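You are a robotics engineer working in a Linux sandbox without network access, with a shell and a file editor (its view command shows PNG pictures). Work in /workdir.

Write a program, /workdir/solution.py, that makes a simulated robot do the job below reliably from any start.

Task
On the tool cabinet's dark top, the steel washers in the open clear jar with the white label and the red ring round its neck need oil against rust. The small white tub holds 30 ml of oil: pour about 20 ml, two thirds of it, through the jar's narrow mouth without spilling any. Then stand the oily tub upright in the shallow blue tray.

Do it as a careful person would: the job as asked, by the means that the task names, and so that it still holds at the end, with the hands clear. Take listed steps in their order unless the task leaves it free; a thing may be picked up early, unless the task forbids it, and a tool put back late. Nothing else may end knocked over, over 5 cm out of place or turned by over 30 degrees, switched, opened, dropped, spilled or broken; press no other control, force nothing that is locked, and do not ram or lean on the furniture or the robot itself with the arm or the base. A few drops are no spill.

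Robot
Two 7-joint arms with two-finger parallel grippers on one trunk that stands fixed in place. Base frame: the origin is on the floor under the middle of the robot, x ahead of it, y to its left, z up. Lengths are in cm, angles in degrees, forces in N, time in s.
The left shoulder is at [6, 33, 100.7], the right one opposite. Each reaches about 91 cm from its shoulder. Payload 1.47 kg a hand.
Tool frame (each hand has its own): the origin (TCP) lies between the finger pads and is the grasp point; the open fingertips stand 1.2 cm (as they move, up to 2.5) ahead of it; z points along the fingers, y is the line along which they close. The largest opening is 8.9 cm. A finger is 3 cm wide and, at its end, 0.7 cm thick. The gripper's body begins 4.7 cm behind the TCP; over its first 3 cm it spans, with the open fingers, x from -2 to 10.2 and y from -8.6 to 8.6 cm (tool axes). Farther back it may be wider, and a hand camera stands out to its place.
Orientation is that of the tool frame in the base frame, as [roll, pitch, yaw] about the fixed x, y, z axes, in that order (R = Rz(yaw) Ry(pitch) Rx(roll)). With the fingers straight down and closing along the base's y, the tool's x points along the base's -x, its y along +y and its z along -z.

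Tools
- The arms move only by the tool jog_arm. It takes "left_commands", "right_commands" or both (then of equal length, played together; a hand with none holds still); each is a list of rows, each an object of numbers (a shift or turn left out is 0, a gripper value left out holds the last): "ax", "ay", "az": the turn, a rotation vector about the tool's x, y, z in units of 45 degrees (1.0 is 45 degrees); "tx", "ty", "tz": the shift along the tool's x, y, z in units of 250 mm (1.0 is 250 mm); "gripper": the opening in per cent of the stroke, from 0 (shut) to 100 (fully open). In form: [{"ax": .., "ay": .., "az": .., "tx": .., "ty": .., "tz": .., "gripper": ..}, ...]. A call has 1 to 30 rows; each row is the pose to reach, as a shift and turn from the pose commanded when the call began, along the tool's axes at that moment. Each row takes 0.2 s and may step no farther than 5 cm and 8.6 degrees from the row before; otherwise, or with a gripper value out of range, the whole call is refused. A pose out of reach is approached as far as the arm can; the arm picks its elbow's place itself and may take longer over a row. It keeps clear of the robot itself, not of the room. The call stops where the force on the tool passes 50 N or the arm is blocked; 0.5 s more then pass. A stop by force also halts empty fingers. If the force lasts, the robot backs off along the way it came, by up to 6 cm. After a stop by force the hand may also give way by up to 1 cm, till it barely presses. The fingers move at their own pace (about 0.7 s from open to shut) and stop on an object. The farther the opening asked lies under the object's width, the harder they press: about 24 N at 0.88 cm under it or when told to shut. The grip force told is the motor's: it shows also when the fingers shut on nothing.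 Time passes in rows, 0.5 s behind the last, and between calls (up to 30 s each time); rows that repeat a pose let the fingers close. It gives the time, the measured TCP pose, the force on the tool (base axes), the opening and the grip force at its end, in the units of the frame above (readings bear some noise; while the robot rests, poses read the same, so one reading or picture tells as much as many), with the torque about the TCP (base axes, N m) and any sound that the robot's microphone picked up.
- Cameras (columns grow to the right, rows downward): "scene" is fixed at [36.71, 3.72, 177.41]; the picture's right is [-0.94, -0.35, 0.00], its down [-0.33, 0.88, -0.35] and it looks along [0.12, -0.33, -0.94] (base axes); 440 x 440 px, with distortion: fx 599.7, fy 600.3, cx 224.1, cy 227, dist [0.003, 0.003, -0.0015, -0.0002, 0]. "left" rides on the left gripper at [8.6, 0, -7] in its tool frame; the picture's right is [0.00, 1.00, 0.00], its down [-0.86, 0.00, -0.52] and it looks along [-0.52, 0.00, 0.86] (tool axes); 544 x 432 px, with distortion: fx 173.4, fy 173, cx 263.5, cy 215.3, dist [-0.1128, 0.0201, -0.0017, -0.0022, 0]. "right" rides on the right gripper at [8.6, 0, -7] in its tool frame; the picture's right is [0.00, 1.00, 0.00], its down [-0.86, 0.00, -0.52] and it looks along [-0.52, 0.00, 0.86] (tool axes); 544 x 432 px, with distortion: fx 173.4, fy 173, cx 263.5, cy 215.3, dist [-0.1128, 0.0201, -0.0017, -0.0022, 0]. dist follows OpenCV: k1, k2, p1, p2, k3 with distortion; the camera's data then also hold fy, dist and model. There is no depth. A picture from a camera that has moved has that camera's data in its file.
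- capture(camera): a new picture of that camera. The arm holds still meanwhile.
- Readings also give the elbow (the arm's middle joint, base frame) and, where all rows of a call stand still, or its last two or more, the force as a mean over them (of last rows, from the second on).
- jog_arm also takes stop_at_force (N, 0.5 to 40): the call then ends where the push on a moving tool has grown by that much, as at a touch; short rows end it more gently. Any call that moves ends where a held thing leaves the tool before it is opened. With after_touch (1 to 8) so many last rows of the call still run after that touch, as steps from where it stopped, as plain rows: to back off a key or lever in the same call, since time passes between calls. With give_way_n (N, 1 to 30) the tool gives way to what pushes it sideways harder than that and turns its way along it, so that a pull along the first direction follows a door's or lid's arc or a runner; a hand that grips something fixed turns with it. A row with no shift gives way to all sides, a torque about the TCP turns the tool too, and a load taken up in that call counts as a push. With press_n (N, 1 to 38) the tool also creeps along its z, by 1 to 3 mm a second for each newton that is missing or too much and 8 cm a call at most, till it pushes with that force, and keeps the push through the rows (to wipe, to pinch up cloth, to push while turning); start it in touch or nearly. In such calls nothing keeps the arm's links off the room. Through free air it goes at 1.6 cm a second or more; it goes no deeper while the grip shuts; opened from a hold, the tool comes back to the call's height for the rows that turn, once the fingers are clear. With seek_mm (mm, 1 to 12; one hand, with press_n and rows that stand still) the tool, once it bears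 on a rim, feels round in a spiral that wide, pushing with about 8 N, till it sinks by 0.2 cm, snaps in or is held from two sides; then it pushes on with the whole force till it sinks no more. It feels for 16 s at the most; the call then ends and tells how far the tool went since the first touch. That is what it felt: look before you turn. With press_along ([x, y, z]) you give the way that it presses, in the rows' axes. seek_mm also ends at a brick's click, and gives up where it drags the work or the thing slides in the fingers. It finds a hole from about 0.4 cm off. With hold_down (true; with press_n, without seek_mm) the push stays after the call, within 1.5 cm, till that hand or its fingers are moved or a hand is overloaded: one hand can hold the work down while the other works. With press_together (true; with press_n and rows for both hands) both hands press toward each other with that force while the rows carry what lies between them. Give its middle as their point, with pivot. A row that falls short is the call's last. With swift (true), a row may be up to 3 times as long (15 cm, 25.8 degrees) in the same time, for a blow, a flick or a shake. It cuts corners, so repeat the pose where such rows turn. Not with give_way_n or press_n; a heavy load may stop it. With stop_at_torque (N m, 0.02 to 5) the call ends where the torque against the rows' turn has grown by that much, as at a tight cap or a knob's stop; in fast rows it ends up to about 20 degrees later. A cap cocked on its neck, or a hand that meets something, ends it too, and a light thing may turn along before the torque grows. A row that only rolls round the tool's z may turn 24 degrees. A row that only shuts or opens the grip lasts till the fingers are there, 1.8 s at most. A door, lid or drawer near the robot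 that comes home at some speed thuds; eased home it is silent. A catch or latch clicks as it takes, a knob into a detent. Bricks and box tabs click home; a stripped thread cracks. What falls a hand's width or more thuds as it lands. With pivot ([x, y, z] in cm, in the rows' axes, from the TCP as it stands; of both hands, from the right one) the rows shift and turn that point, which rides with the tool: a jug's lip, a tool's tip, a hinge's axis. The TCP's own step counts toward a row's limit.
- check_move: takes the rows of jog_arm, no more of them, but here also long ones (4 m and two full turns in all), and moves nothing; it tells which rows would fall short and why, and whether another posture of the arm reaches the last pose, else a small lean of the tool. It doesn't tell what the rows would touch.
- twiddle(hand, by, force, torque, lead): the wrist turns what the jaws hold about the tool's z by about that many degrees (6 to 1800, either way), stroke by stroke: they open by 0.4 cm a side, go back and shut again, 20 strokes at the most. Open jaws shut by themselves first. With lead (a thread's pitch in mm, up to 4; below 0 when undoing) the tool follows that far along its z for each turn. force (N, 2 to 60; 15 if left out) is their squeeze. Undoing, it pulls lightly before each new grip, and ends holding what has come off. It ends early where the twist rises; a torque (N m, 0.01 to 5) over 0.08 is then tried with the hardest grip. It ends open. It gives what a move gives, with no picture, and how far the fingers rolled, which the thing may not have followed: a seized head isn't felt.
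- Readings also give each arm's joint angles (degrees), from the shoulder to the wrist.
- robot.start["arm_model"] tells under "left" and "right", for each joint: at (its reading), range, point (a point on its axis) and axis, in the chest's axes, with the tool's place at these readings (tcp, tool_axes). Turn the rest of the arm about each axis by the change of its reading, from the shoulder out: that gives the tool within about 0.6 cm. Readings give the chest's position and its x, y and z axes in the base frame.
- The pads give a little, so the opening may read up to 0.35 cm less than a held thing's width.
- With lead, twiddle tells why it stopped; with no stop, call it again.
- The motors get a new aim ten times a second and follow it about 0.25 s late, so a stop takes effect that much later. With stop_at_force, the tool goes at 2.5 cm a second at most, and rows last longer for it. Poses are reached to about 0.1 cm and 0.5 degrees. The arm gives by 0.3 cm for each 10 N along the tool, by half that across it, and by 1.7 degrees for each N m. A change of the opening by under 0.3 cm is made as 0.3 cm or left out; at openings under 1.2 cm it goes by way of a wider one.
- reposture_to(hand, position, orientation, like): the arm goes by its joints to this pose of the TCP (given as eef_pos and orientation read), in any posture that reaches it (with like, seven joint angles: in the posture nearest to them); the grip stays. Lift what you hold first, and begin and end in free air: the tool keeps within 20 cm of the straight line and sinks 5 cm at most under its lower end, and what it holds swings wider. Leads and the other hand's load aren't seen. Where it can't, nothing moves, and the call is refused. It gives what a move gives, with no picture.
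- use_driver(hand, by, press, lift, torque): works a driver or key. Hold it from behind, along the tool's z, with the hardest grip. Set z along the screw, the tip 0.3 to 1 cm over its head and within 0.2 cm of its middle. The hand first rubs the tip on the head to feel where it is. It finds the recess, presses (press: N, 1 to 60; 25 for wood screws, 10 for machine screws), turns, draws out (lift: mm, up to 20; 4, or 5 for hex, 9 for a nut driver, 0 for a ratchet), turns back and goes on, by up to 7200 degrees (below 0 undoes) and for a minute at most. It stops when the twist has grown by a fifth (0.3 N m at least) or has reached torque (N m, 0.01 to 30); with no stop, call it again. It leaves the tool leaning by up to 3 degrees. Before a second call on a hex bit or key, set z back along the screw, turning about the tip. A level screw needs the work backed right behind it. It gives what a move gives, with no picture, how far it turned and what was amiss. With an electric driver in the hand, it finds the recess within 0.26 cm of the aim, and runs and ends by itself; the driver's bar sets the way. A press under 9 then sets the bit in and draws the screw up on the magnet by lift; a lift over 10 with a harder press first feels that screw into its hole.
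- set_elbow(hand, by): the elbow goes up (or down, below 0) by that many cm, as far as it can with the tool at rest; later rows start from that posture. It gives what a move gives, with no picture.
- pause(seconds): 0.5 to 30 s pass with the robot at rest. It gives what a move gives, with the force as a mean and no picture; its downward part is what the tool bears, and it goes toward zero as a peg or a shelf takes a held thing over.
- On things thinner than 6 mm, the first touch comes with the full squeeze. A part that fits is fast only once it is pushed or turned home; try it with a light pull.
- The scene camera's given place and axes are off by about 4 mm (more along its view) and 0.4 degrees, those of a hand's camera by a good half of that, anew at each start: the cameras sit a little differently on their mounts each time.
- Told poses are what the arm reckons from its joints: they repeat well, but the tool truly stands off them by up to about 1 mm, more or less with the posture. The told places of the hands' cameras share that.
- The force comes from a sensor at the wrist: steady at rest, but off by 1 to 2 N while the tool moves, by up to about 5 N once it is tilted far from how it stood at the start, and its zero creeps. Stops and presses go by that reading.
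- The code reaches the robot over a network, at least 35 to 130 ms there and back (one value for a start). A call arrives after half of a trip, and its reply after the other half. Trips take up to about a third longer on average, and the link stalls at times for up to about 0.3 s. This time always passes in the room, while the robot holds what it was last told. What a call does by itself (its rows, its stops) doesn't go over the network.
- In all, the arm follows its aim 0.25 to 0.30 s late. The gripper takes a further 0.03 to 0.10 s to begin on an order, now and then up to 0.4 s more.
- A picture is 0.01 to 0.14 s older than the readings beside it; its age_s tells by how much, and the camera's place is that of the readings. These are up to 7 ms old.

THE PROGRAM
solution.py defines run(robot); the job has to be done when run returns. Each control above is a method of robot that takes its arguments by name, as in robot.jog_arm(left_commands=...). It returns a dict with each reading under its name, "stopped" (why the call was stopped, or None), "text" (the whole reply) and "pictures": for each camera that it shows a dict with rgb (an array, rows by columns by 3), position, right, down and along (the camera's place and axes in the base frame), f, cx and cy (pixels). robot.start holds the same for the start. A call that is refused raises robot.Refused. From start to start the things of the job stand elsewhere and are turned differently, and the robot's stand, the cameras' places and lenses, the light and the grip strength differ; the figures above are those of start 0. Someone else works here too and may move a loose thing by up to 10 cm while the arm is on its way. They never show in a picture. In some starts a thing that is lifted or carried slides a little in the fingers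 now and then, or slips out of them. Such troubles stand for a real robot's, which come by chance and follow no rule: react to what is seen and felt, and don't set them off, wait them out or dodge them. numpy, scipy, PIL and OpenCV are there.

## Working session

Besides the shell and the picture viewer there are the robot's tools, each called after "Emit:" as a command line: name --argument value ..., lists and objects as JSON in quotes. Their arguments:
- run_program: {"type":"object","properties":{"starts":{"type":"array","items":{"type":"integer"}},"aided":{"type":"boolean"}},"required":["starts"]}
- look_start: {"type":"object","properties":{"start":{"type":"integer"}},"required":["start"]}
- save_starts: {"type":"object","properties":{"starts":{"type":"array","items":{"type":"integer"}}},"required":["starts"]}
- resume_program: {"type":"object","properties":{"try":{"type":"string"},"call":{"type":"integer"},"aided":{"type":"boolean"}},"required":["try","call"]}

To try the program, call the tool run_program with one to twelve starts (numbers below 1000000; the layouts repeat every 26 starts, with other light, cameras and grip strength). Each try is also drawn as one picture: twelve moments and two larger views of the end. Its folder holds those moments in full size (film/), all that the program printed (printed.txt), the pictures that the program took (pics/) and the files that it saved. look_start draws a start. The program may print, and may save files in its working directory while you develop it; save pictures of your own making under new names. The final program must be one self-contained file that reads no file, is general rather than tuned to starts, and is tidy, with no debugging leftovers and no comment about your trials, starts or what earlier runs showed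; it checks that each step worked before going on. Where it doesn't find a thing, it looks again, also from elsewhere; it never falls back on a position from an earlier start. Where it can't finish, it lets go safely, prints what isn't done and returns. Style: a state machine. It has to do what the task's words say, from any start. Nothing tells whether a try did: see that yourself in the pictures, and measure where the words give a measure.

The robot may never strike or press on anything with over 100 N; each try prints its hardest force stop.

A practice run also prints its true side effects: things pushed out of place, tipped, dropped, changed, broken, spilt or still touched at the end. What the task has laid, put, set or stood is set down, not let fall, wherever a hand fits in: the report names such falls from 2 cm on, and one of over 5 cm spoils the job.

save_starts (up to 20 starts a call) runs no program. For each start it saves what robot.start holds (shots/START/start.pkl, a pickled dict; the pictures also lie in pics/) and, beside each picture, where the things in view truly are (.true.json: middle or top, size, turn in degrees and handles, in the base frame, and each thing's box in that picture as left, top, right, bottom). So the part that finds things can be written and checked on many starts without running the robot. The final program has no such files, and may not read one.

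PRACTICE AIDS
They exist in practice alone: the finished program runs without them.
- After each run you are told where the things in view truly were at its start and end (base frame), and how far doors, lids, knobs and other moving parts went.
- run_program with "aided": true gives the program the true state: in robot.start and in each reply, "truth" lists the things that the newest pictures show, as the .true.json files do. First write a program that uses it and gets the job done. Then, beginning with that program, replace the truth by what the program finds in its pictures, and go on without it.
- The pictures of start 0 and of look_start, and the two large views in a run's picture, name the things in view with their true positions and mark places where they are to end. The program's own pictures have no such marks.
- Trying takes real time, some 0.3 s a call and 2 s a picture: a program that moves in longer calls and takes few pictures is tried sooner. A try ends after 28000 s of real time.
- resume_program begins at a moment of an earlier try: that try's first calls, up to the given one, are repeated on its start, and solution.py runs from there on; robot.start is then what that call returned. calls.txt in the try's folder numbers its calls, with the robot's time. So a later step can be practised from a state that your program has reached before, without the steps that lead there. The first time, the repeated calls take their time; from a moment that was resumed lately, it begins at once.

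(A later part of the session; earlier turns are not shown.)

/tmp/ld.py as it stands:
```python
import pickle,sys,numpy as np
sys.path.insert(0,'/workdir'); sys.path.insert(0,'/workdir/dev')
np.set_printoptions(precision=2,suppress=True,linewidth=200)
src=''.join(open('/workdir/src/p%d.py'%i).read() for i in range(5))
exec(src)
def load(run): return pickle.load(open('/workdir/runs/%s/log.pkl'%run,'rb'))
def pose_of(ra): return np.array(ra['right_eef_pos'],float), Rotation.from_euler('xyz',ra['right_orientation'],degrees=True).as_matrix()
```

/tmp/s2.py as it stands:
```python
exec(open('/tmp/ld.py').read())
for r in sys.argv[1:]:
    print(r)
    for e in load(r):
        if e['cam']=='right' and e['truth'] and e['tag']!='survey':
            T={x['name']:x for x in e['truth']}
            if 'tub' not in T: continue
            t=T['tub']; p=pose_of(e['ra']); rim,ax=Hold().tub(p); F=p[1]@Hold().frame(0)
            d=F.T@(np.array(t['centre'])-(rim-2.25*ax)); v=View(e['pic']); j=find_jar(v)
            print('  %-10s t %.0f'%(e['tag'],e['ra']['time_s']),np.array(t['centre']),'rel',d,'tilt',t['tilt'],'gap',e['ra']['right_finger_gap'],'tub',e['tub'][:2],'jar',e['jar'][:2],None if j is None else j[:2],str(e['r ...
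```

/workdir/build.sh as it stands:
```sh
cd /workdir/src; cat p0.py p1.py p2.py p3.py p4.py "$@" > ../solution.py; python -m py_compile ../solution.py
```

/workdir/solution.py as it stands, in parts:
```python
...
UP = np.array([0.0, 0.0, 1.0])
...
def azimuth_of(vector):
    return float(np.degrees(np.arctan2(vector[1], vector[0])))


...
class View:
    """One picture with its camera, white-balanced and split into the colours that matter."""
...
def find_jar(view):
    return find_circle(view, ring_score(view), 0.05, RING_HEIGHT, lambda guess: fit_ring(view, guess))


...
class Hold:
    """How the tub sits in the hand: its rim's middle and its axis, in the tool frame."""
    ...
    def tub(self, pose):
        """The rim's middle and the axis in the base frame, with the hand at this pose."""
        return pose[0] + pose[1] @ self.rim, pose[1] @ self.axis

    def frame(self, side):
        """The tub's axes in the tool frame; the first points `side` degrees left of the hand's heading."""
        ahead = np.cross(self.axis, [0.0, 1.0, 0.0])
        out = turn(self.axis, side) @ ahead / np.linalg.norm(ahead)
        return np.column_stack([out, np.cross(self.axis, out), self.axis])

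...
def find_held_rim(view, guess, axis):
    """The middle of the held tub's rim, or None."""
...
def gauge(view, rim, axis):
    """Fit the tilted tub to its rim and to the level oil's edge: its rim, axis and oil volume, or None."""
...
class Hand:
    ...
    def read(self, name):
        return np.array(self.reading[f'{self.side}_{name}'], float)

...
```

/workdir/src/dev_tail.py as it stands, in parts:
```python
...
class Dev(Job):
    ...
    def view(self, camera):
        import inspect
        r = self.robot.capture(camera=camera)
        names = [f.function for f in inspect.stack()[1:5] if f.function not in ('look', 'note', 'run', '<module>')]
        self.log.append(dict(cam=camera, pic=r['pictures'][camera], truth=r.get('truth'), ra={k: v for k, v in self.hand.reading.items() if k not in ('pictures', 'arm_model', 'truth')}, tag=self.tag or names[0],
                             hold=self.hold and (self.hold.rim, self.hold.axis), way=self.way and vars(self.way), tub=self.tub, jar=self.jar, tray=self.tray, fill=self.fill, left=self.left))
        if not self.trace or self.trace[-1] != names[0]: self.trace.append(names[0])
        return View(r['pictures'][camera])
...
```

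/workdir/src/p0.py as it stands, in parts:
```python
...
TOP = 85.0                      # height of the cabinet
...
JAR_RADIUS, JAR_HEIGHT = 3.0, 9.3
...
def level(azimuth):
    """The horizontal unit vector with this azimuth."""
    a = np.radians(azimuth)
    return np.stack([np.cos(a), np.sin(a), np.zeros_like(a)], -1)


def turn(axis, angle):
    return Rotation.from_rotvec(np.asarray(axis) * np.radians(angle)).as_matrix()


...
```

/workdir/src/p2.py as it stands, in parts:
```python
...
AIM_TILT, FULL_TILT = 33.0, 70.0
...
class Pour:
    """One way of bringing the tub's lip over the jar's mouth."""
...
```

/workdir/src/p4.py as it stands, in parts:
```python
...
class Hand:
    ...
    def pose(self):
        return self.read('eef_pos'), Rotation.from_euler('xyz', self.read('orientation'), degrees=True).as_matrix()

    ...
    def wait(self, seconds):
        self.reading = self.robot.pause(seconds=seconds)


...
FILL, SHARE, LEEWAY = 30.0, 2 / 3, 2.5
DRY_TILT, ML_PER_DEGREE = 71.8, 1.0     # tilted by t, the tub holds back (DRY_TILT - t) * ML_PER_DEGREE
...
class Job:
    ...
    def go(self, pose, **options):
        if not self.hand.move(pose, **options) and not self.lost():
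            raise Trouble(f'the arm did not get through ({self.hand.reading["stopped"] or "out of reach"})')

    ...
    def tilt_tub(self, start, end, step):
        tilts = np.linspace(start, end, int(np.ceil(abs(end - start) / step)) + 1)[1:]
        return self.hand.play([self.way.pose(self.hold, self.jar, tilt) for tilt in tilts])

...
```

View /tmp/m.png

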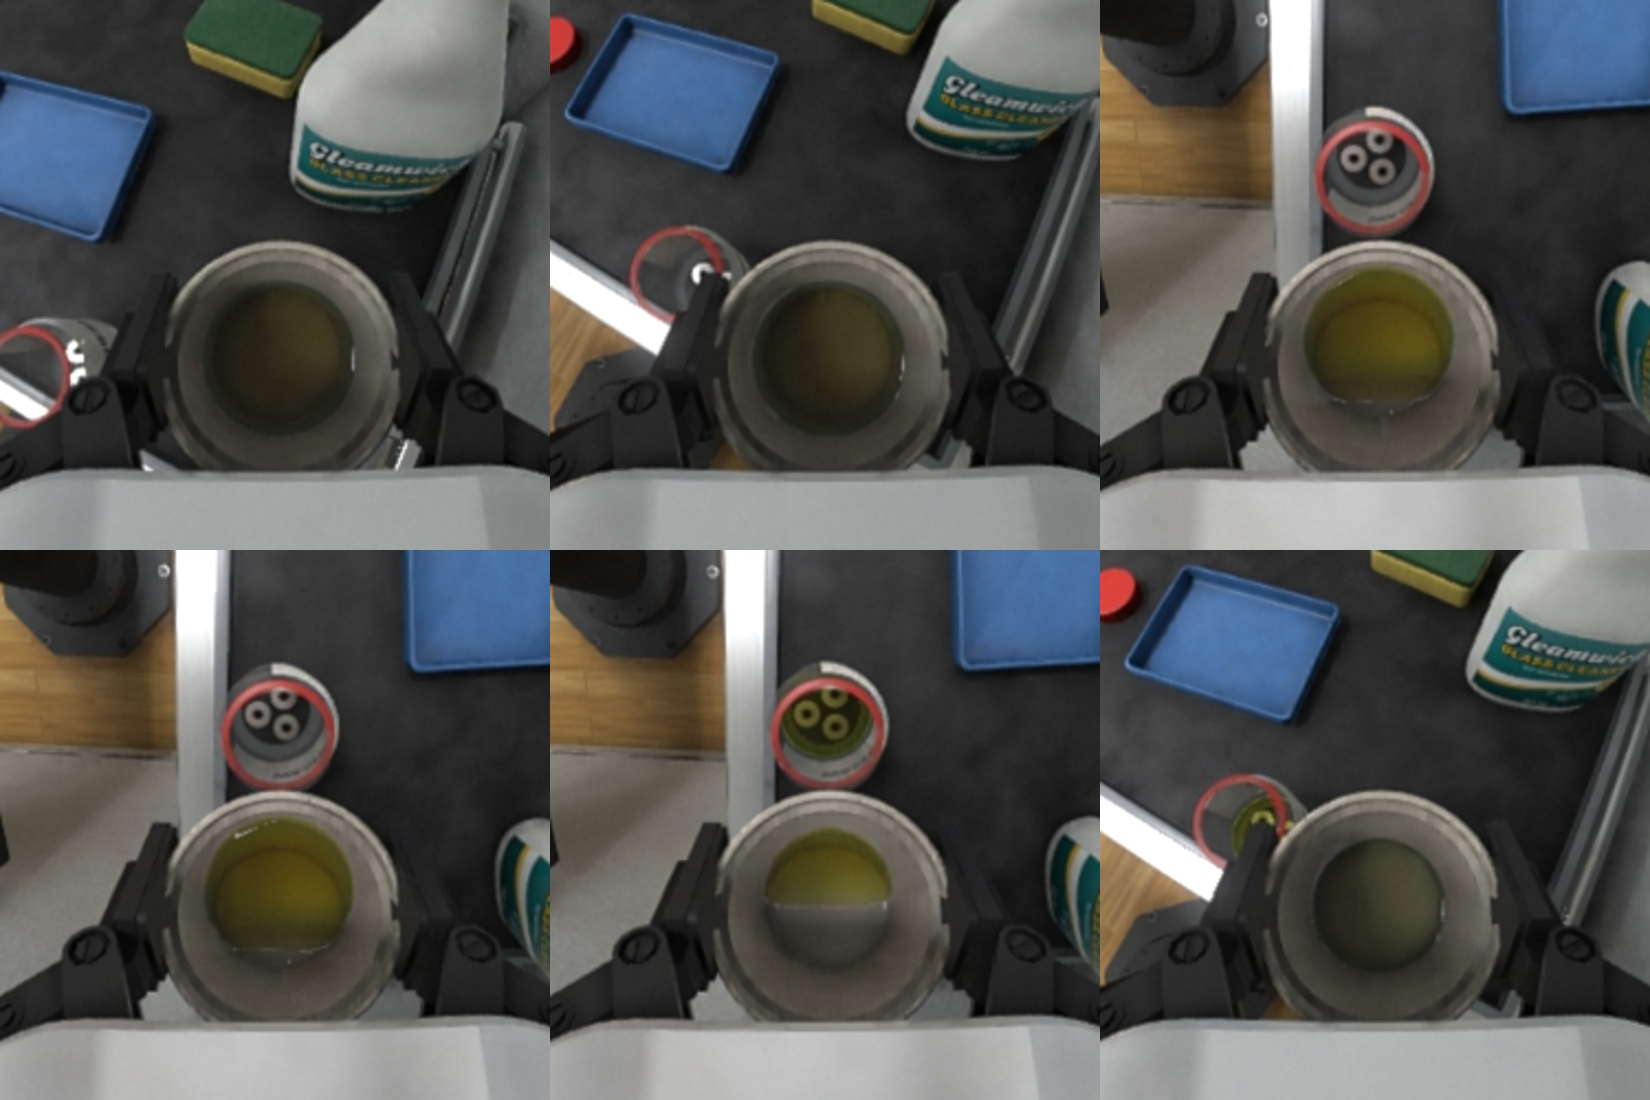

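```bash
cd /workdir; cp solution.py /tmp/final_027.py; cat > /tmp/q4.py <<'E'
exec(open('/tmp/ld.py').read())
import json,glob
from PIL import Image
def pic(f):
    d=json.load(open(f[:-4]+'.json')); d['rgb']=np.array(Image.open(f).convert('RGB')); return d
if __name__=='__main__':
    d='/workdir/runs/%s/pics/'%sys.argv[1]
    print({k:v for k,v in pic(d+'000_right.png').items() if k!='rgb'})
    CAM=np.column_stack([[0,1,0],[-.857,0,-.515],[-.515,0,.857]])
    p0=pic(d+'000_right.png')
    for f in sorted(glob.glob(d+'*_right.png'))[6:]:
        v=View(pic(f)); A=v.axes@CAM.T; P=v.place-A@np.array([8.6,0,-7]); g,ax=Hold().tub((P,A))
        r=find_held_rim(v,g,ax); j=find_jar(v); tl=np.degrees(np.arccos(min(1,ax[2])))
        s=''
        if r is not None and tl>20:
            o=gauge(v,r,ax); out=np.cross(ax,np.cross(ax,UP)); out/=np.linalg.norm(out)
            s='lip %s az %.0f'%(r+3.5*out,azimuth_of(out))
            if o: s+=' gauge V %.1f tilt %.1f az %.0f'%(o[2],np.degrees(np.arccos(o[1][2])),azimuth_of(o[1]))
        print(f[-13:-10],P,'tilt %.1f'%tl,None if r is None else (A@Hold().frame(0)).T@(r-g),j,s)
E
python /tmp/q4.py 027_start104; sh build.sh dev_tail.py
```

```text
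{'position': [26.78, -29.73, 127.46], 'right': [-0.0004, 1.0, -0.0003], 'down': [0.8561, 0.0005, 0.5168], 'along': [0.5168, -0.0001, -0.8561], 'f': 173.4, 'cx': 263.5, 'cy': 215.3, 'fy': 173.0, 'dist': [-0.1128, 0.0201, -0.0017, -0.0022, 0], 'model': 'radial', 'age_s': 0.025}
023 [ 57.25 -33.52  88.71] tilt 1.1 [ 0.18 -0.06 -0.44] None 
028 [ 57.18 -33.45 100.74] tilt 1.1 [ 0.26 -0.22 -0.54] [ 50.47 -22.91  85.  ] 
030 [ 57.18 -33.45 100.74] tilt 1.1 [ 0.25 -0.22 -0.54] [ 50.47 -22.91  85.  ] 
033 [ 50.54 -31.32 101.32] tilt 1.1 [ 0.26 -0.23 -0.54] [ 50.27 -22.78  85.  ] 
038 [ 50.18 -26.18 100.31] tilt 33.1 [ 0.25 -0.23 -0.52] [ 50.02 -22.42  85.  ] lip [ 50.25 -22.94  98.41] az 93 gauge V 29.3 tilt 33.9 az 92
042 [ 49.94 -25.8  100.38] tilt 33.1 [ 0.25 -0.23 -0.53] [ 50.02 -22.4   85.  ] lip [ 49.99 -22.56  98.48] az 93 gauge V 28.8 tilt 33.9 az 92
050 [ 49.95 -25.92 100.34] tilt 32.9 [ 0.26 -0.23 -0.52] [ 50.01 -22.4   85.  ] lip [ 50.   -22.67  98.45] az 93 gauge V 10.0 tilt 36.6 az 93
054 [ 50.03 -30.82 101.25] tilt 1.1 [ 0.26 -0.23 -0.55] [ 50.29 -22.79  85.  ] 
058 [ 61.9  -11.69 101.28] tilt 1.0 [ 0.25 -0.25 -0.53] None 
060 [ 61.88 -11.53  93.13] tilt 1.1 [ 0.25 -0.25 -0.53] None 
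069 [ 61.91 -11.62 100.8 ] tilt 1.0 None None 
```

Emit:
run_program --starts '[104]' --aided true

```text
start 104: the program ran to its end; ended at 99 s after 58 calls; force stops 0; side effects: none; picture: runs/028_start104/film.png
truly, at the start (base frame, cm): tub middle [57.0, -33.5, 87.2], turned 166.0 degrees; washer jar middle [49.9, -22.6, 89.6], turned 68.0 degrees; parts tray middle [62.0, -11.3, 85.9], turned -82.0 degrees; spray bottle trigger middle [69.5, -30.5, 107.5], turned to -0.0 degrees (shut 0.0, open 20.0); washer middle [48.8, -22.8, 85.5], turned 68.0 degrees; washer middle [50.6, -23.5, 85.5], turned 68.0 degrees; washer middle [50.3, -21.5, 85.5], turned 68.0 degrees; jar lid middle [61.0, 2.0, 85.7], turned -90.0 degrees; spray bottle middle [70.7, -34.0, 98.5], turned -70.0 degrees
truly, at the end (base frame, cm): tub middle [61.9, -11.8, 87.6], turned -157.0 degrees; washer jar middle [49.9, -22.6, 89.6], turned 68.0 degrees; parts tray middle [62.0, -11.3, 85.9], turned -82.0 degrees; jar lid middle [61.0, 2.0, 85.7], turned -90.0 degrees; spray bottle middle [70.7, -34.0, 98.5], turned -70.0 degrees; sponge middle [77.7, -22.0, 86.6]; supply amps knob middle [73.8, 8.9, 91.0], turned to -45.0 degrees (shut -45.0, open 45.0); bench power supply plug middle [92.5, -7.0, 103.0], turned -90.0 degrees; top tool cabinet drawer middle [58.8, -10.0, 75.3], slid to 0.0 (shut 0.0, open 37.5); supply volts knob middle [73.8, 15.1, 91.0], turned to -45.0 degrees (shut -45.0, open 45.0); bench power supply cord middle [89.8, -4.0, 89.4]; bench power supply middle [81.9, 12.0, 92.3], turned -90.0 degrees; supply power switch middle [74.7, 16.8, 87.5], turned to -14.0 degrees (shut -14.0, open 14.0); second tool cabinet drawer middle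 [58.8, -10.0, 64.4], slid to 0.0 (shut 0.0, open 37.5)
truly, parts that move: spray bottle trigger turns from 0 (shut) to 20 (open) degrees: -0 at the start, -0 to -0 on the way, -0 at the end; top tool cabinet drawer slides from 0 (shut) to 375 (open) mm: 0 at the start, 0 to 0 on the way, 0 at the end; supply amps knob turns from -45 (shut) to 45 (open) degrees: -45 at the start, -45 to -45 on the way, -45 at the end; supply volts knob turns from -45 (shut) to 45 (open) degrees: -45 at the start, -45 to -45 on the way, -45 at the end; supply power switch turns from -14 (shut) to 14 (open) degrees: -14 at the start, -14 to -14 on the way, -14 at the end; second tool cabinet drawer slides from 0 (shut) to 375 (open) mm: 0 at the start, 0 to 0 on the way, 0 at the end; third tool cabinet drawer slides from 0 (shut) to 375 (open) mm: 0 at the start, 0 to 0 on the way, 0 at the end
Done: about 19 ml of 30 ml are poured into the jar.
Done: the tub stands in the tray.
survey reach grasp lift search carry aim check_pour [62.2 deg: 29.5>10.1] search set_down verify
```

```bash
cd /workdir; ls runs | sed 's/_start/:/' | tr '\n' ' '; ls runs/028_start104 runs/010* dev; python /tmp/s2.py 028_start104 | cut -c1-170; python /tmp/q4.py 028_start104 | tail -8; for r in runs/00[3-9]* runs/01*; do echo "$r: $(head -c 300 $r/printed.txt | tr '\n' '|')"; done | cut -c1-200 | head -70
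```

```text
003:19 004:19 005:19 006:19 007:19 008:19 009:19 010:19 011:19 012:19 013:19 014:19 015:19 016:19 017:16 018:0 018:1 018:10 018:11 018:2 018:3 018:4 018:5 018:6 018:7 018:8 018:9 019:0 019:12 019:20 019:22 019:3 019:9 020:1 020:10 020:14 020:19 020:2 020:27 020:4 020:45 020:5 020:8 021:1 021:11 021:13 021:15 021:17 021:18 021:2 021:4 021:5 021:6 021:7 021:8 022:1 022:15 022:17 022:20 022:21 022:23 022:5 022:9 023:17 023:20 023:23 023:4 023:5 023:9 024:50 024:51 024:52 024:54 024:55 024:58 024:59 024:60 024:62 024:63 024:64 024:65 025:63 025:66 025:67 025:68 025:69 025:70 025:71 025:72 025:73 025:74 025:75 025:79 026:80 026:81 026:82 026:83 026:84 026:85 026:86 026:87 027:100 027:101 027:102 027:103 027:104 027:105 027:106 027:107 027:108 027:109 027:110 027:111 028:104 dev:
base.py
exp1.py
exp2.py
exp3.py
exp4.py
exp5.py
exp6.py
kin.py
mont.py
rect.py

runs/010_start19:
calls.txt
film
film.png
log.pkl
pics
printed.txt
solution.py

runs/028_start104:
calls.txt
film
film.png
log.pkl
pics
printed.txt
solution.py
028_start104
  reach      t 20 [ 57.  -33.5  87.2] rel [ -0.11   0.12 -12.07] tilt 0 gap 8.41 tub [ 57.16 -33.54] jar [ 50.22 -22.94] [ 50.49 -22.93] None
  grasp      t 25 [ 57.  -33.5  87.2] rel [-0.32  0.13 -4.05] tilt 0 gap 8.41 tub [ 57.36 -33.44] jar [ 50.49 -22.93] [ 50.63 -23.25] None
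  grasp      t 28 [ 57.  -33.5  87.2] rel [-0.37  0.15 -0.09] tilt 0 gap 8.41 tub [ 57.35 -33.52] jar [ 50.63 -23.25] None None
  lift       t 34 [ 57.1 -33.6  99.3] rel [-0.28 -0.02  0.01] tilt 0 gap 6.67 tub [ 57.39 -33.48] jar [ 50.63 -23.25] [ 50.47 -22.94] None
  search     t 34 [ 57.1 -33.6  99.3] rel [-0.28 -0.02  0.01] tilt 0 gap 6.67 tub [ 57.39 -33.48] jar [ 50.63 -23.25] [ 50.47 -22.94] None
  carry      t 38 [ 50.5 -31.5  99.8] rel [-0.27  0.01  0.09] tilt 1 gap 6.67 tub [ 57.39 -33.48] jar [ 50.47 -22.94] [ 50.28 -22.81] None
  aim        t 49 [ 50.3 -27.2  99.1] rel [-0.29  0.04  0.04] tilt 33 gap 6.67 tub [ 57.39 -33.48] jar [ 50.28 -22.81] [ 50.01 -22.42] None
  aim        t 53 [ 50.1 -26.9  99.2] rel [-0.28 -0.05  0.04] tilt 32 gap 6.67 tub [ 57.39 -33.48] jar [ 50.01 -22.42] [ 50.02 -22.41] None
  check_pour t 70 [ 50.1 -26.9  99.2] rel [-0.3  -0.    0.07] tilt 32 gap 6.67 tub [ 57.39 -33.48] jar [ 50.02 -22.41] [ 50.03 -22.4 ] None
  search     t 76 [ 49.8 -31.   99.8] rel [-0.37 -0.03  0.07] tilt 1 gap 6.67 tub [ 57.39 -33.48] jar [ 50.02 -22.41] [ 50.28 -22.78] None
  set_down   t 81 [ 61.9 -11.9  99.8] rel [-0.31 -0.05  0.08] tilt 1 gap 6.67 tub [ 57.39 -33.48] jar [ 50.28 -22.78] None None
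  set_down   t 86 [ 61.9 -11.8  91.6] rel [-0.37 -0.05  0.05] tilt 1 gap 6.67 tub [ 57.39 -33.48] jar [ 50.28 -22.78] None None
  verify     t 97 [ 61.9 -11.8  87.6] rel [ -0.5    0.05 -11.62] tilt 0 gap 8.12 tub [ 57.39 -33.48] jar [ 50.28 -22.78] None None
033 [ 50.56 -31.41 101.23] tilt 1.1 [ 0.25 -0.24 -0.47] [ 50.28 -22.81  85.  ] 
038 [ 50.18 -26.19 100.22] tilt 33.1 [ 0.25 -0.24 -0.46] [ 50.01 -22.42  85.  ] lip [ 50.28 -22.9   98.38] az 93 gauge V 29.3 tilt 34.5 az 92
042 [ 49.94 -25.92 100.34] tilt 32.6 [ 0.25 -0.24 -0.46] [ 50.02 -22.41  85.  ] lip [ 50.04 -22.62  98.52] az 92 gauge V 29.6 tilt 33.5 az 94
050 [ 49.98 -25.91 100.31] tilt 32.5 [ 0.25 -0.24 -0.45] [ 50.03 -22.4   85.  ] lip [ 50.07 -22.6   98.5 ] az 93 gauge V 10.1 tilt 35.7 az 93
054 [ 49.9  -30.83 101.25] tilt 1.2 [ 0.26 -0.24 -0.47] [ 50.28 -22.78  85.  ] 
057 [ 61.85 -11.7  101.25] tilt 1.2 [ 0.25 -0.25 -0.45] None 
060 [ 61.86 -11.54  93.11] tilt 1.3 [ 0.25 -0.26 -0.47] None 
069 [ 61.95 -11.54 100.76] tilt 1.2 None None 
runs/003_start19: [{'name': 'tub', 'centre': [59.9, -29.5, 87.2], 'size': [7.0, 6.7, 4.5], 'yaw': -151.0, 'tilt': 0, 'foot_top_z': [85.0, 89.5]}, {'name': 'washer jar', 'centre': [58.1, -5.6, 89.6], '
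runs/004_start19: time_s: 14.1|left_eef_pos: [39.99, 20.04, 114.96]|left_orientation: [-179.9, 0.0, 90.2]|left_force: [0.2, -0.2, 0.2]|left_ft_torque: [0.04, 0.02, 0.0]|left_finger_gap: 8.87|left_fing
runs/005_start19: [ 55.79  -3.84 108.2 ] [137.4, -8.9, -98.9, 113.5, -13.3, 25.6, -175.0] []|[ 58.79  -6.   101.02] [176.8, -18.7, -146.9, 110.7, -85.8, -3.5, -108.9] []|[58.61 -5.94 97.52] [169.9, -2
runs/006_start19: /workdir/runs/006_start19 True|
runs/007_start19: [0.1, 0.3, -0.2]|
runs/008_start19: [-0.1, -0.1, -0.2]|
runs/009_start19: [0.0, 0.6, 0.1]|
runs/010_start19: 
runs/011_start19: 78.1|
runs/012_start19: 98.5|
runs/013_start19: 60.9|
runs/014_start19: 
runs/015_start19: 
runs/016_start19: [154.9, -87.3, -31.4, 106.9, -83.2, 130.4, -138.7]|
runs/017_start16: STOP stopped in row 3 (right hand): the arm was blocked; the commanded pose is now the measured one|[ 29.58 -17.69 124.42] [36.6, -28.9, -1.0, 97.3, -2.7, 109.2, -145.3]|STOP stopped
runs/018_start0: [-9.1, -24.5, 13.1, 155.7, 26.4, 3.6, -20.5] 13.5|
runs/018_start1: [-8.6, -11.4, 7.7, 143.9, 31.3, 3.0, -31.0] 13.1|
runs/018_start10: [-11.4, -43.4, 36.4, 163.6, 26.4, 12.3, 2.6] 12.2|
runs/018_start11: [-1.0, -13.8, -4.8, 145.0, 38.3, 5.4, -43.0] 12.6|
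runs/018_start2: [-15.8, -3.9, 15.4, 136.8, 24.3, 2.3, -24.0] 12.6|
runs/018_start3: [-30.0, -16.9, 41.1, 146.5, 10.2, 2.7, 4.3] 13.2|
runs/018_start4: [-17.9, -2.9, 17.9, 136.0, 20.3, 2.1, -19.7] 14.1|
runs/018_start5: [-10.1, -9.5, 10.2, 142.2, 27.3, 2.9, -26.3] 14.6|
runs/018_start6: [-2.3, -24.7, -7.8, 154.3, 34.6, 7.0, -43.5] 13.8|
runs/018_start7: [-34.4, -17.5, 48.1, 145.3, 8.3, 3.2, 9.7] 13.0|
runs/018_start8: [-9.6, -36.8, 21.7, 163.5, 26.8, 7.4, -11.7] 13.1|
runs/018_start9: [-11.7, -3.6, 10.1, 135.8, 31.9, 3.0, -32.6] 14.0|
runs/019_start0: survey reach grasp lift search carry aim pour search deliver|Traceback (most recent call last):|  File "<frozen runpy>", line 203, in _run_module_as_main|  File "<frozen runpy>", line
runs/019_start12: survey reach grasp lift search carry aim pour search deliver|Traceback (most recent call last):|  File "<frozen runpy>", line 203, in _run_module_as_main|  File "<frozen runpy>", lin
runs/019_start20: survey reach grasp lift search carry aim pour search deliver|Traceback (most recent call last):|  File "<frozen runpy>", line 203, in _run_module_as_main|  File "<frozen runpy>", lin
runs/019_start22: survey reach grasp lift search carry aim pour search deliver|Traceback (most recent call last):|  File "<frozen runpy>", line 203, in _run_module_as_main|  File "<frozen runpy>", lin
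runs/019_start3: survey reach grasp lift search carry aim pour search deliver|Traceback (most recent call last):|  File "<frozen runpy>", line 203, in _run_module_as_main|  File "<frozen runpy>", line
runs/019_start9: survey reach grasp lift search carry aim pour search deliver|Traceback (most recent call last):|  File "<frozen runpy>", line 203, in _run_module_as_main|  File "<frozen runpy>", line
```

```bash
cd /workdir; cat > /tmp/q5.py <<'E'
exec(open('/tmp/ld.py').read())
import glob,os
rows=[]
for r in sorted(os.path.basename(r) for n in sys.argv[1:] for r in glob.glob('/workdir/runs/%s_*'%n) if os.path.exists(r+'/log.pkl')):
    L=load(r); cp=[e for e in L if e['tag']=='check_pour']
    if not cp: continue
    e=cp[0]; h=Hold(*e['hold']); w=Pour(**{k:e['way'][k] for k in('azimuth','side','heading')})
    rel=[]; J=None
    for q in L:
        for t in q['truth'] or []:
            if t['name']=='washer jar': J=np.r_[t['centre'][:2],TOP]
            if t['name']=='tub' and q['tag'] in('aim','check_pour') and q['cam']=='right':
                p=pose_of(q['ra']); rel.append(p[1].T@(np.array(t['centre'])-p[0]))
    c=np.mean(rel[-2:],0); true=Hold(c+2.25*h.axis,h.axis)
    out=[]
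    for tilt in (45,62):
        p=w.pose(h,e['jar'],tilt); rim,ax=true.tub(p); o=np.cross(ax,np.cross(ax,UP)); o/=np.linalg.norm(o)
        d=turn(UP,-w.azimuth)@(rim+3.5*o-J-JAR_HEIGHT*UP); out.append(d)
    jerr=turn(UP,-w.azimuth)@(e['jar']-J)
    rows.append(np.r_[out[0],out[1]])
    print('%-14s'%r,'side %3d'%w.side,out[0],out[1],'jar err',jerr[:2],'rim err',Hold().frame(0).T@(h.rim-true.rim))
print(np.mean(rows,0),np.std(rows,0))
E
python /tmp/q5.py 023 024 025 026 028
```

```text
023_start17    side   0 [-0.31  0.04  3.04] [-0.29  0.04  2.48] jar err [ 0.04 -0.32] rim err [ 0.12 -0.34  0.14]
023_start20    side   0 [-0.26  0.02  3.14] [-0.23  0.02  2.42] jar err [-0.46 -0.05] rim err [-0.17 -0.07 -0.39]
023_start23    side   0 [-0.01  0.17  3.45] [0.12 0.17 2.79] jar err [0.04 0.07] rim err [ 0.23 -0.08 -0.42]
023_start4     side   0 [-0.23  0.04  3.42] [-0.1   0.04  2.83] jar err [0.07 0.25] rim err [ 0.36  0.22 -0.23]
023_start5     side   0 [-0.28  0.02  3.09] [-0.25  0.02  2.51] jar err [-0.01 -0.12] rim err [ 0.11 -0.14 -0.01]
023_start9     side   0 [-0.11  0.05  3.4 ] [0.   0.05 2.76] jar err [ 0.03 -0.05] rim err [ 0.24 -0.09 -0.33]
024_start50    side   0 [-0.45  0.02  2.65] [-0.55  0.02  2.12] jar err [-0.05  0.07] rim err [-0.1   0.05  0.4 ]
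024_start51    side   0 [-0.35  0.03  2.98] [-0.35  0.03  2.45] jar err [0.07 0.32] rim err [0.15 0.29 0.17]
024_start52    side   0 [-0.19  0.08  3.35] [-0.09  0.08  2.69] jar err [-0.17  0.19] rim err [ 0.12  0.12 -0.37]
024_start54    side   0 [-0.3   0.05  3.02] [-0.29  0.05  2.44] jar err [-0.02  0.41] rim err [0.07 0.36 0.04]
024_start55    side   0 [-0.26 -0.01  3.23] [-0.19 -0.01  2.64] jar err [0.02 0.02] rim err [ 0.21  0.03 -0.11]
024_start58    side   0 [-0.02  0.03  3.51] [0.13 0.03 2.89] jar err [0.19 0.32] rim err [ 0.39  0.34 -0.29]
024_start59    side   0 [-0.41  0.02  2.91] [-0.42  0.02  2.37] jar err [ 0.01 -0.08] rim err [ 0.09 -0.1   0.22]
024_start60    side   0 [-0.28  0.05  2.97] [-0.28  0.05  2.43] jar err [0.14 0.35] rim err [0.12 0.29 0.19]
024_start62    side   0 [-0.19  0.01  3.25] [-0.11  0.01  2.69] jar err [0.21 0.11] rim err [ 0.32  0.1  -0.03]
024_start64    side -15 [-0.11 -0.02  3.34] [ 0.   -0.02  2.82] jar err [ 0.42 -0.06] rim err [ 0.45 -0.17 -0.01]
024_start65    side   0 [-0.5   0.06  2.58] [-0.61  0.06  2.08] jar err [-0.03 -0.02] rim err [-0.11 -0.09  0.48]
025_start63    side   0 [-0.03 -0.11  3.46] [ 0.09 -0.11  2.77] jar err [-0.1   0.34] rim err [ 0.15  0.45 -0.51]
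025_start66    side   0 [-0.35  0.04  2.87] [-0.38  0.04  2.29] jar err [-0.1   0.03] rim err [-0.05 -0.01  0.13]
025_start67    side  30 [-0.37  0.07  3.03] [-0.35  0.07  2.49] jar err [0.04 0.42] rim err [-0.02  0.39  0.14]
025_start68    side   0 [-0.46 -0.01  2.74] [-0.51 -0.01  2.31] jar err [ 0.28 -0.06] rim err [ 0.19 -0.05  0.57]
025_start69    side   0 [-0.33  0.02  3.03] [-0.32  0.02  2.45] jar err [-0.09  0.01] rim err [ 0.05 -0.01  0.  ]
025_start70    side   0 [-0.48  0.02  2.9 ] [-0.49  0.02  2.45] jar err [ 0.19 -0.04] rim err [ 0.26 -0.06  0.4 ]
025_start71    side   0 [-0.28  0.05  3.12] [-0.24  0.05  2.56] jar err [0.08 0.04] rim err [ 0.2  -0.01  0.03]
025_start72    side   0 [-0.46 -0.02  2.85] [-0.49 -0.02  2.38] jar err [ 0.13 -0.1 ] rim err [ 0.18 -0.08  0.39]
025_start73    side   0 [-0.27 -0.07  3.27] [-0.2  -0.07  2.64] jar err [-0.14  0.04] rim err [ 0.14  0.11 -0.25]
025_start74    side -15 [-0.31 -0.01  3.13] [-0.27 -0.01  2.56] jar err [0.02 0.01] rim err [ 0.18 -0.03 -0.  ]
025_start75    side   0 [-0.06  0.02  3.56] [0.1  0.02 2.9 ] jar err [ 0.   -0.13] rim err [ 0.3  -0.15 -0.5 ]
025_start79    side   0 [-0.2   0.12  2.97] [-0.21  0.12  2.36] jar err [-0.04  0.16] rim err [-0.05  0.04 -0.01]
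026_start80    side   0 [-0.33  0.02  2.94] [-0.33  0.02  2.44] jar err [0.21 0.05] rim err [0.19 0.06 0.28]
026_start81    side   0 [-0.17 -0.02  3.29] [-0.1  -0.02  2.64] jar err [-0.11 -0.1 ] rim err [ 0.1  -0.08 -0.3 ]
026_start82    side   0 [-0.45  0.03  2.83] [-0.48  0.03  2.36] jar err [0.18 0.26] rim err [0.18 0.23 0.42]
026_start83    side   0 [0.03 0.03 3.63] [0.21 0.03 2.93] jar err [-0.04  0.04] rim err [ 0.26  0.01 -0.64]
026_start84    side   0 [-0.29  0.01  3.1 ] [-0.25  0.01  2.59] jar err [ 0.24 -0.23] rim err [ 0.3  -0.24  0.16]
026_start85    side   0 [-0.36  0.02  2.9 ] [-0.38  0.02  2.36] jar err [0.04 0.12] rim err [0.06 0.08 0.22]
026_start86    side   0 [-0.4   0.05  2.82] [-0.45  0.05  2.26] jar err [-0.09  0.28] rim err [-0.05  0.23  0.21]
026_start87    side   0 [-0.26 -0.03  3.22] [-0.18 -0.03  2.7 ] jar err [ 0.25 -0.15] rim err [ 0.37 -0.12  0.06]
028_start104   side   0 [0.02 0.02 3.71] [0.22 0.02 3.06] jar err [ 0.18 -0.13] rim err [ 0.47 -0.15 -0.53]
[-0.26  0.02  3.12 -0.22  0.02  2.55] [0.14 0.05 0.27 0.21 0.05 0.22]
```

```bash
cd /workdir; cat > src/dev_exp.py <<'E'

import os
TABLE = eval(open('/workdir/src/table.txt').read())
class Exp(Dev):
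    def pour(self):
        n = int(os.getcwd().split('start')[-1]); fwd, side, lift, step = TABLE[n]
        self.view('right')
        T = {t['name']: t for e in self.log for t in e['truth'] or []}
        p = self.hand.pose
        self.hold = Hold(p[1].T @ (np.array(T['tub']['centre']) - p[0]) + 2.25 * self.hold.axis, self.hold.axis)
        az = self.way.azimuth
        self.jar = np.r_[T['washer jar']['centre'][:2], TOP] + (fwd + Pour.SHORT) * level(az) + side * level(az + 90) + lift * UP
        self.go(self.way.pose(self.hold, self.jar, AIM_TILT), pace=0.8, swing=2.0); self.hand.wait(1.5)
        keep = (1 - SHARE) * self.fill
        ok = self.tilt_tub(AIM_TILT, DRY_TILT - keep, step)
        self.hand.wait(3.0); self.view('right')
        self.tilt_tub(DRY_TILT - keep, AIM_TILT, 2.5); self.hand.wait(1.5)
        r = gauge(self.view('right'), *self.hold.tub(self.hand.pose))
        print('EXP', TABLE[n], ok, 'fill %.1f' % self.fill, r and round(r[2], 1), 'tilt', T['tub']['tilt'])
        return None
    def report(self): pass
def run(robot):
    Exp(robot).run()
E
echo "{112:(0.3,0,0,1),113:(0.6,0,0,1),114:(0.9,0,0,1),115:(0.3,0,0.6,1),116:(-0.9,0,0,1),117:(-1.2,0,0,1),118:(-1.5,0,0,1),119:(-1.8,0,0,1)}" > src/table.txt; sh build.sh dev_tail.py dev_exp.py
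```

```text
(no output)
```

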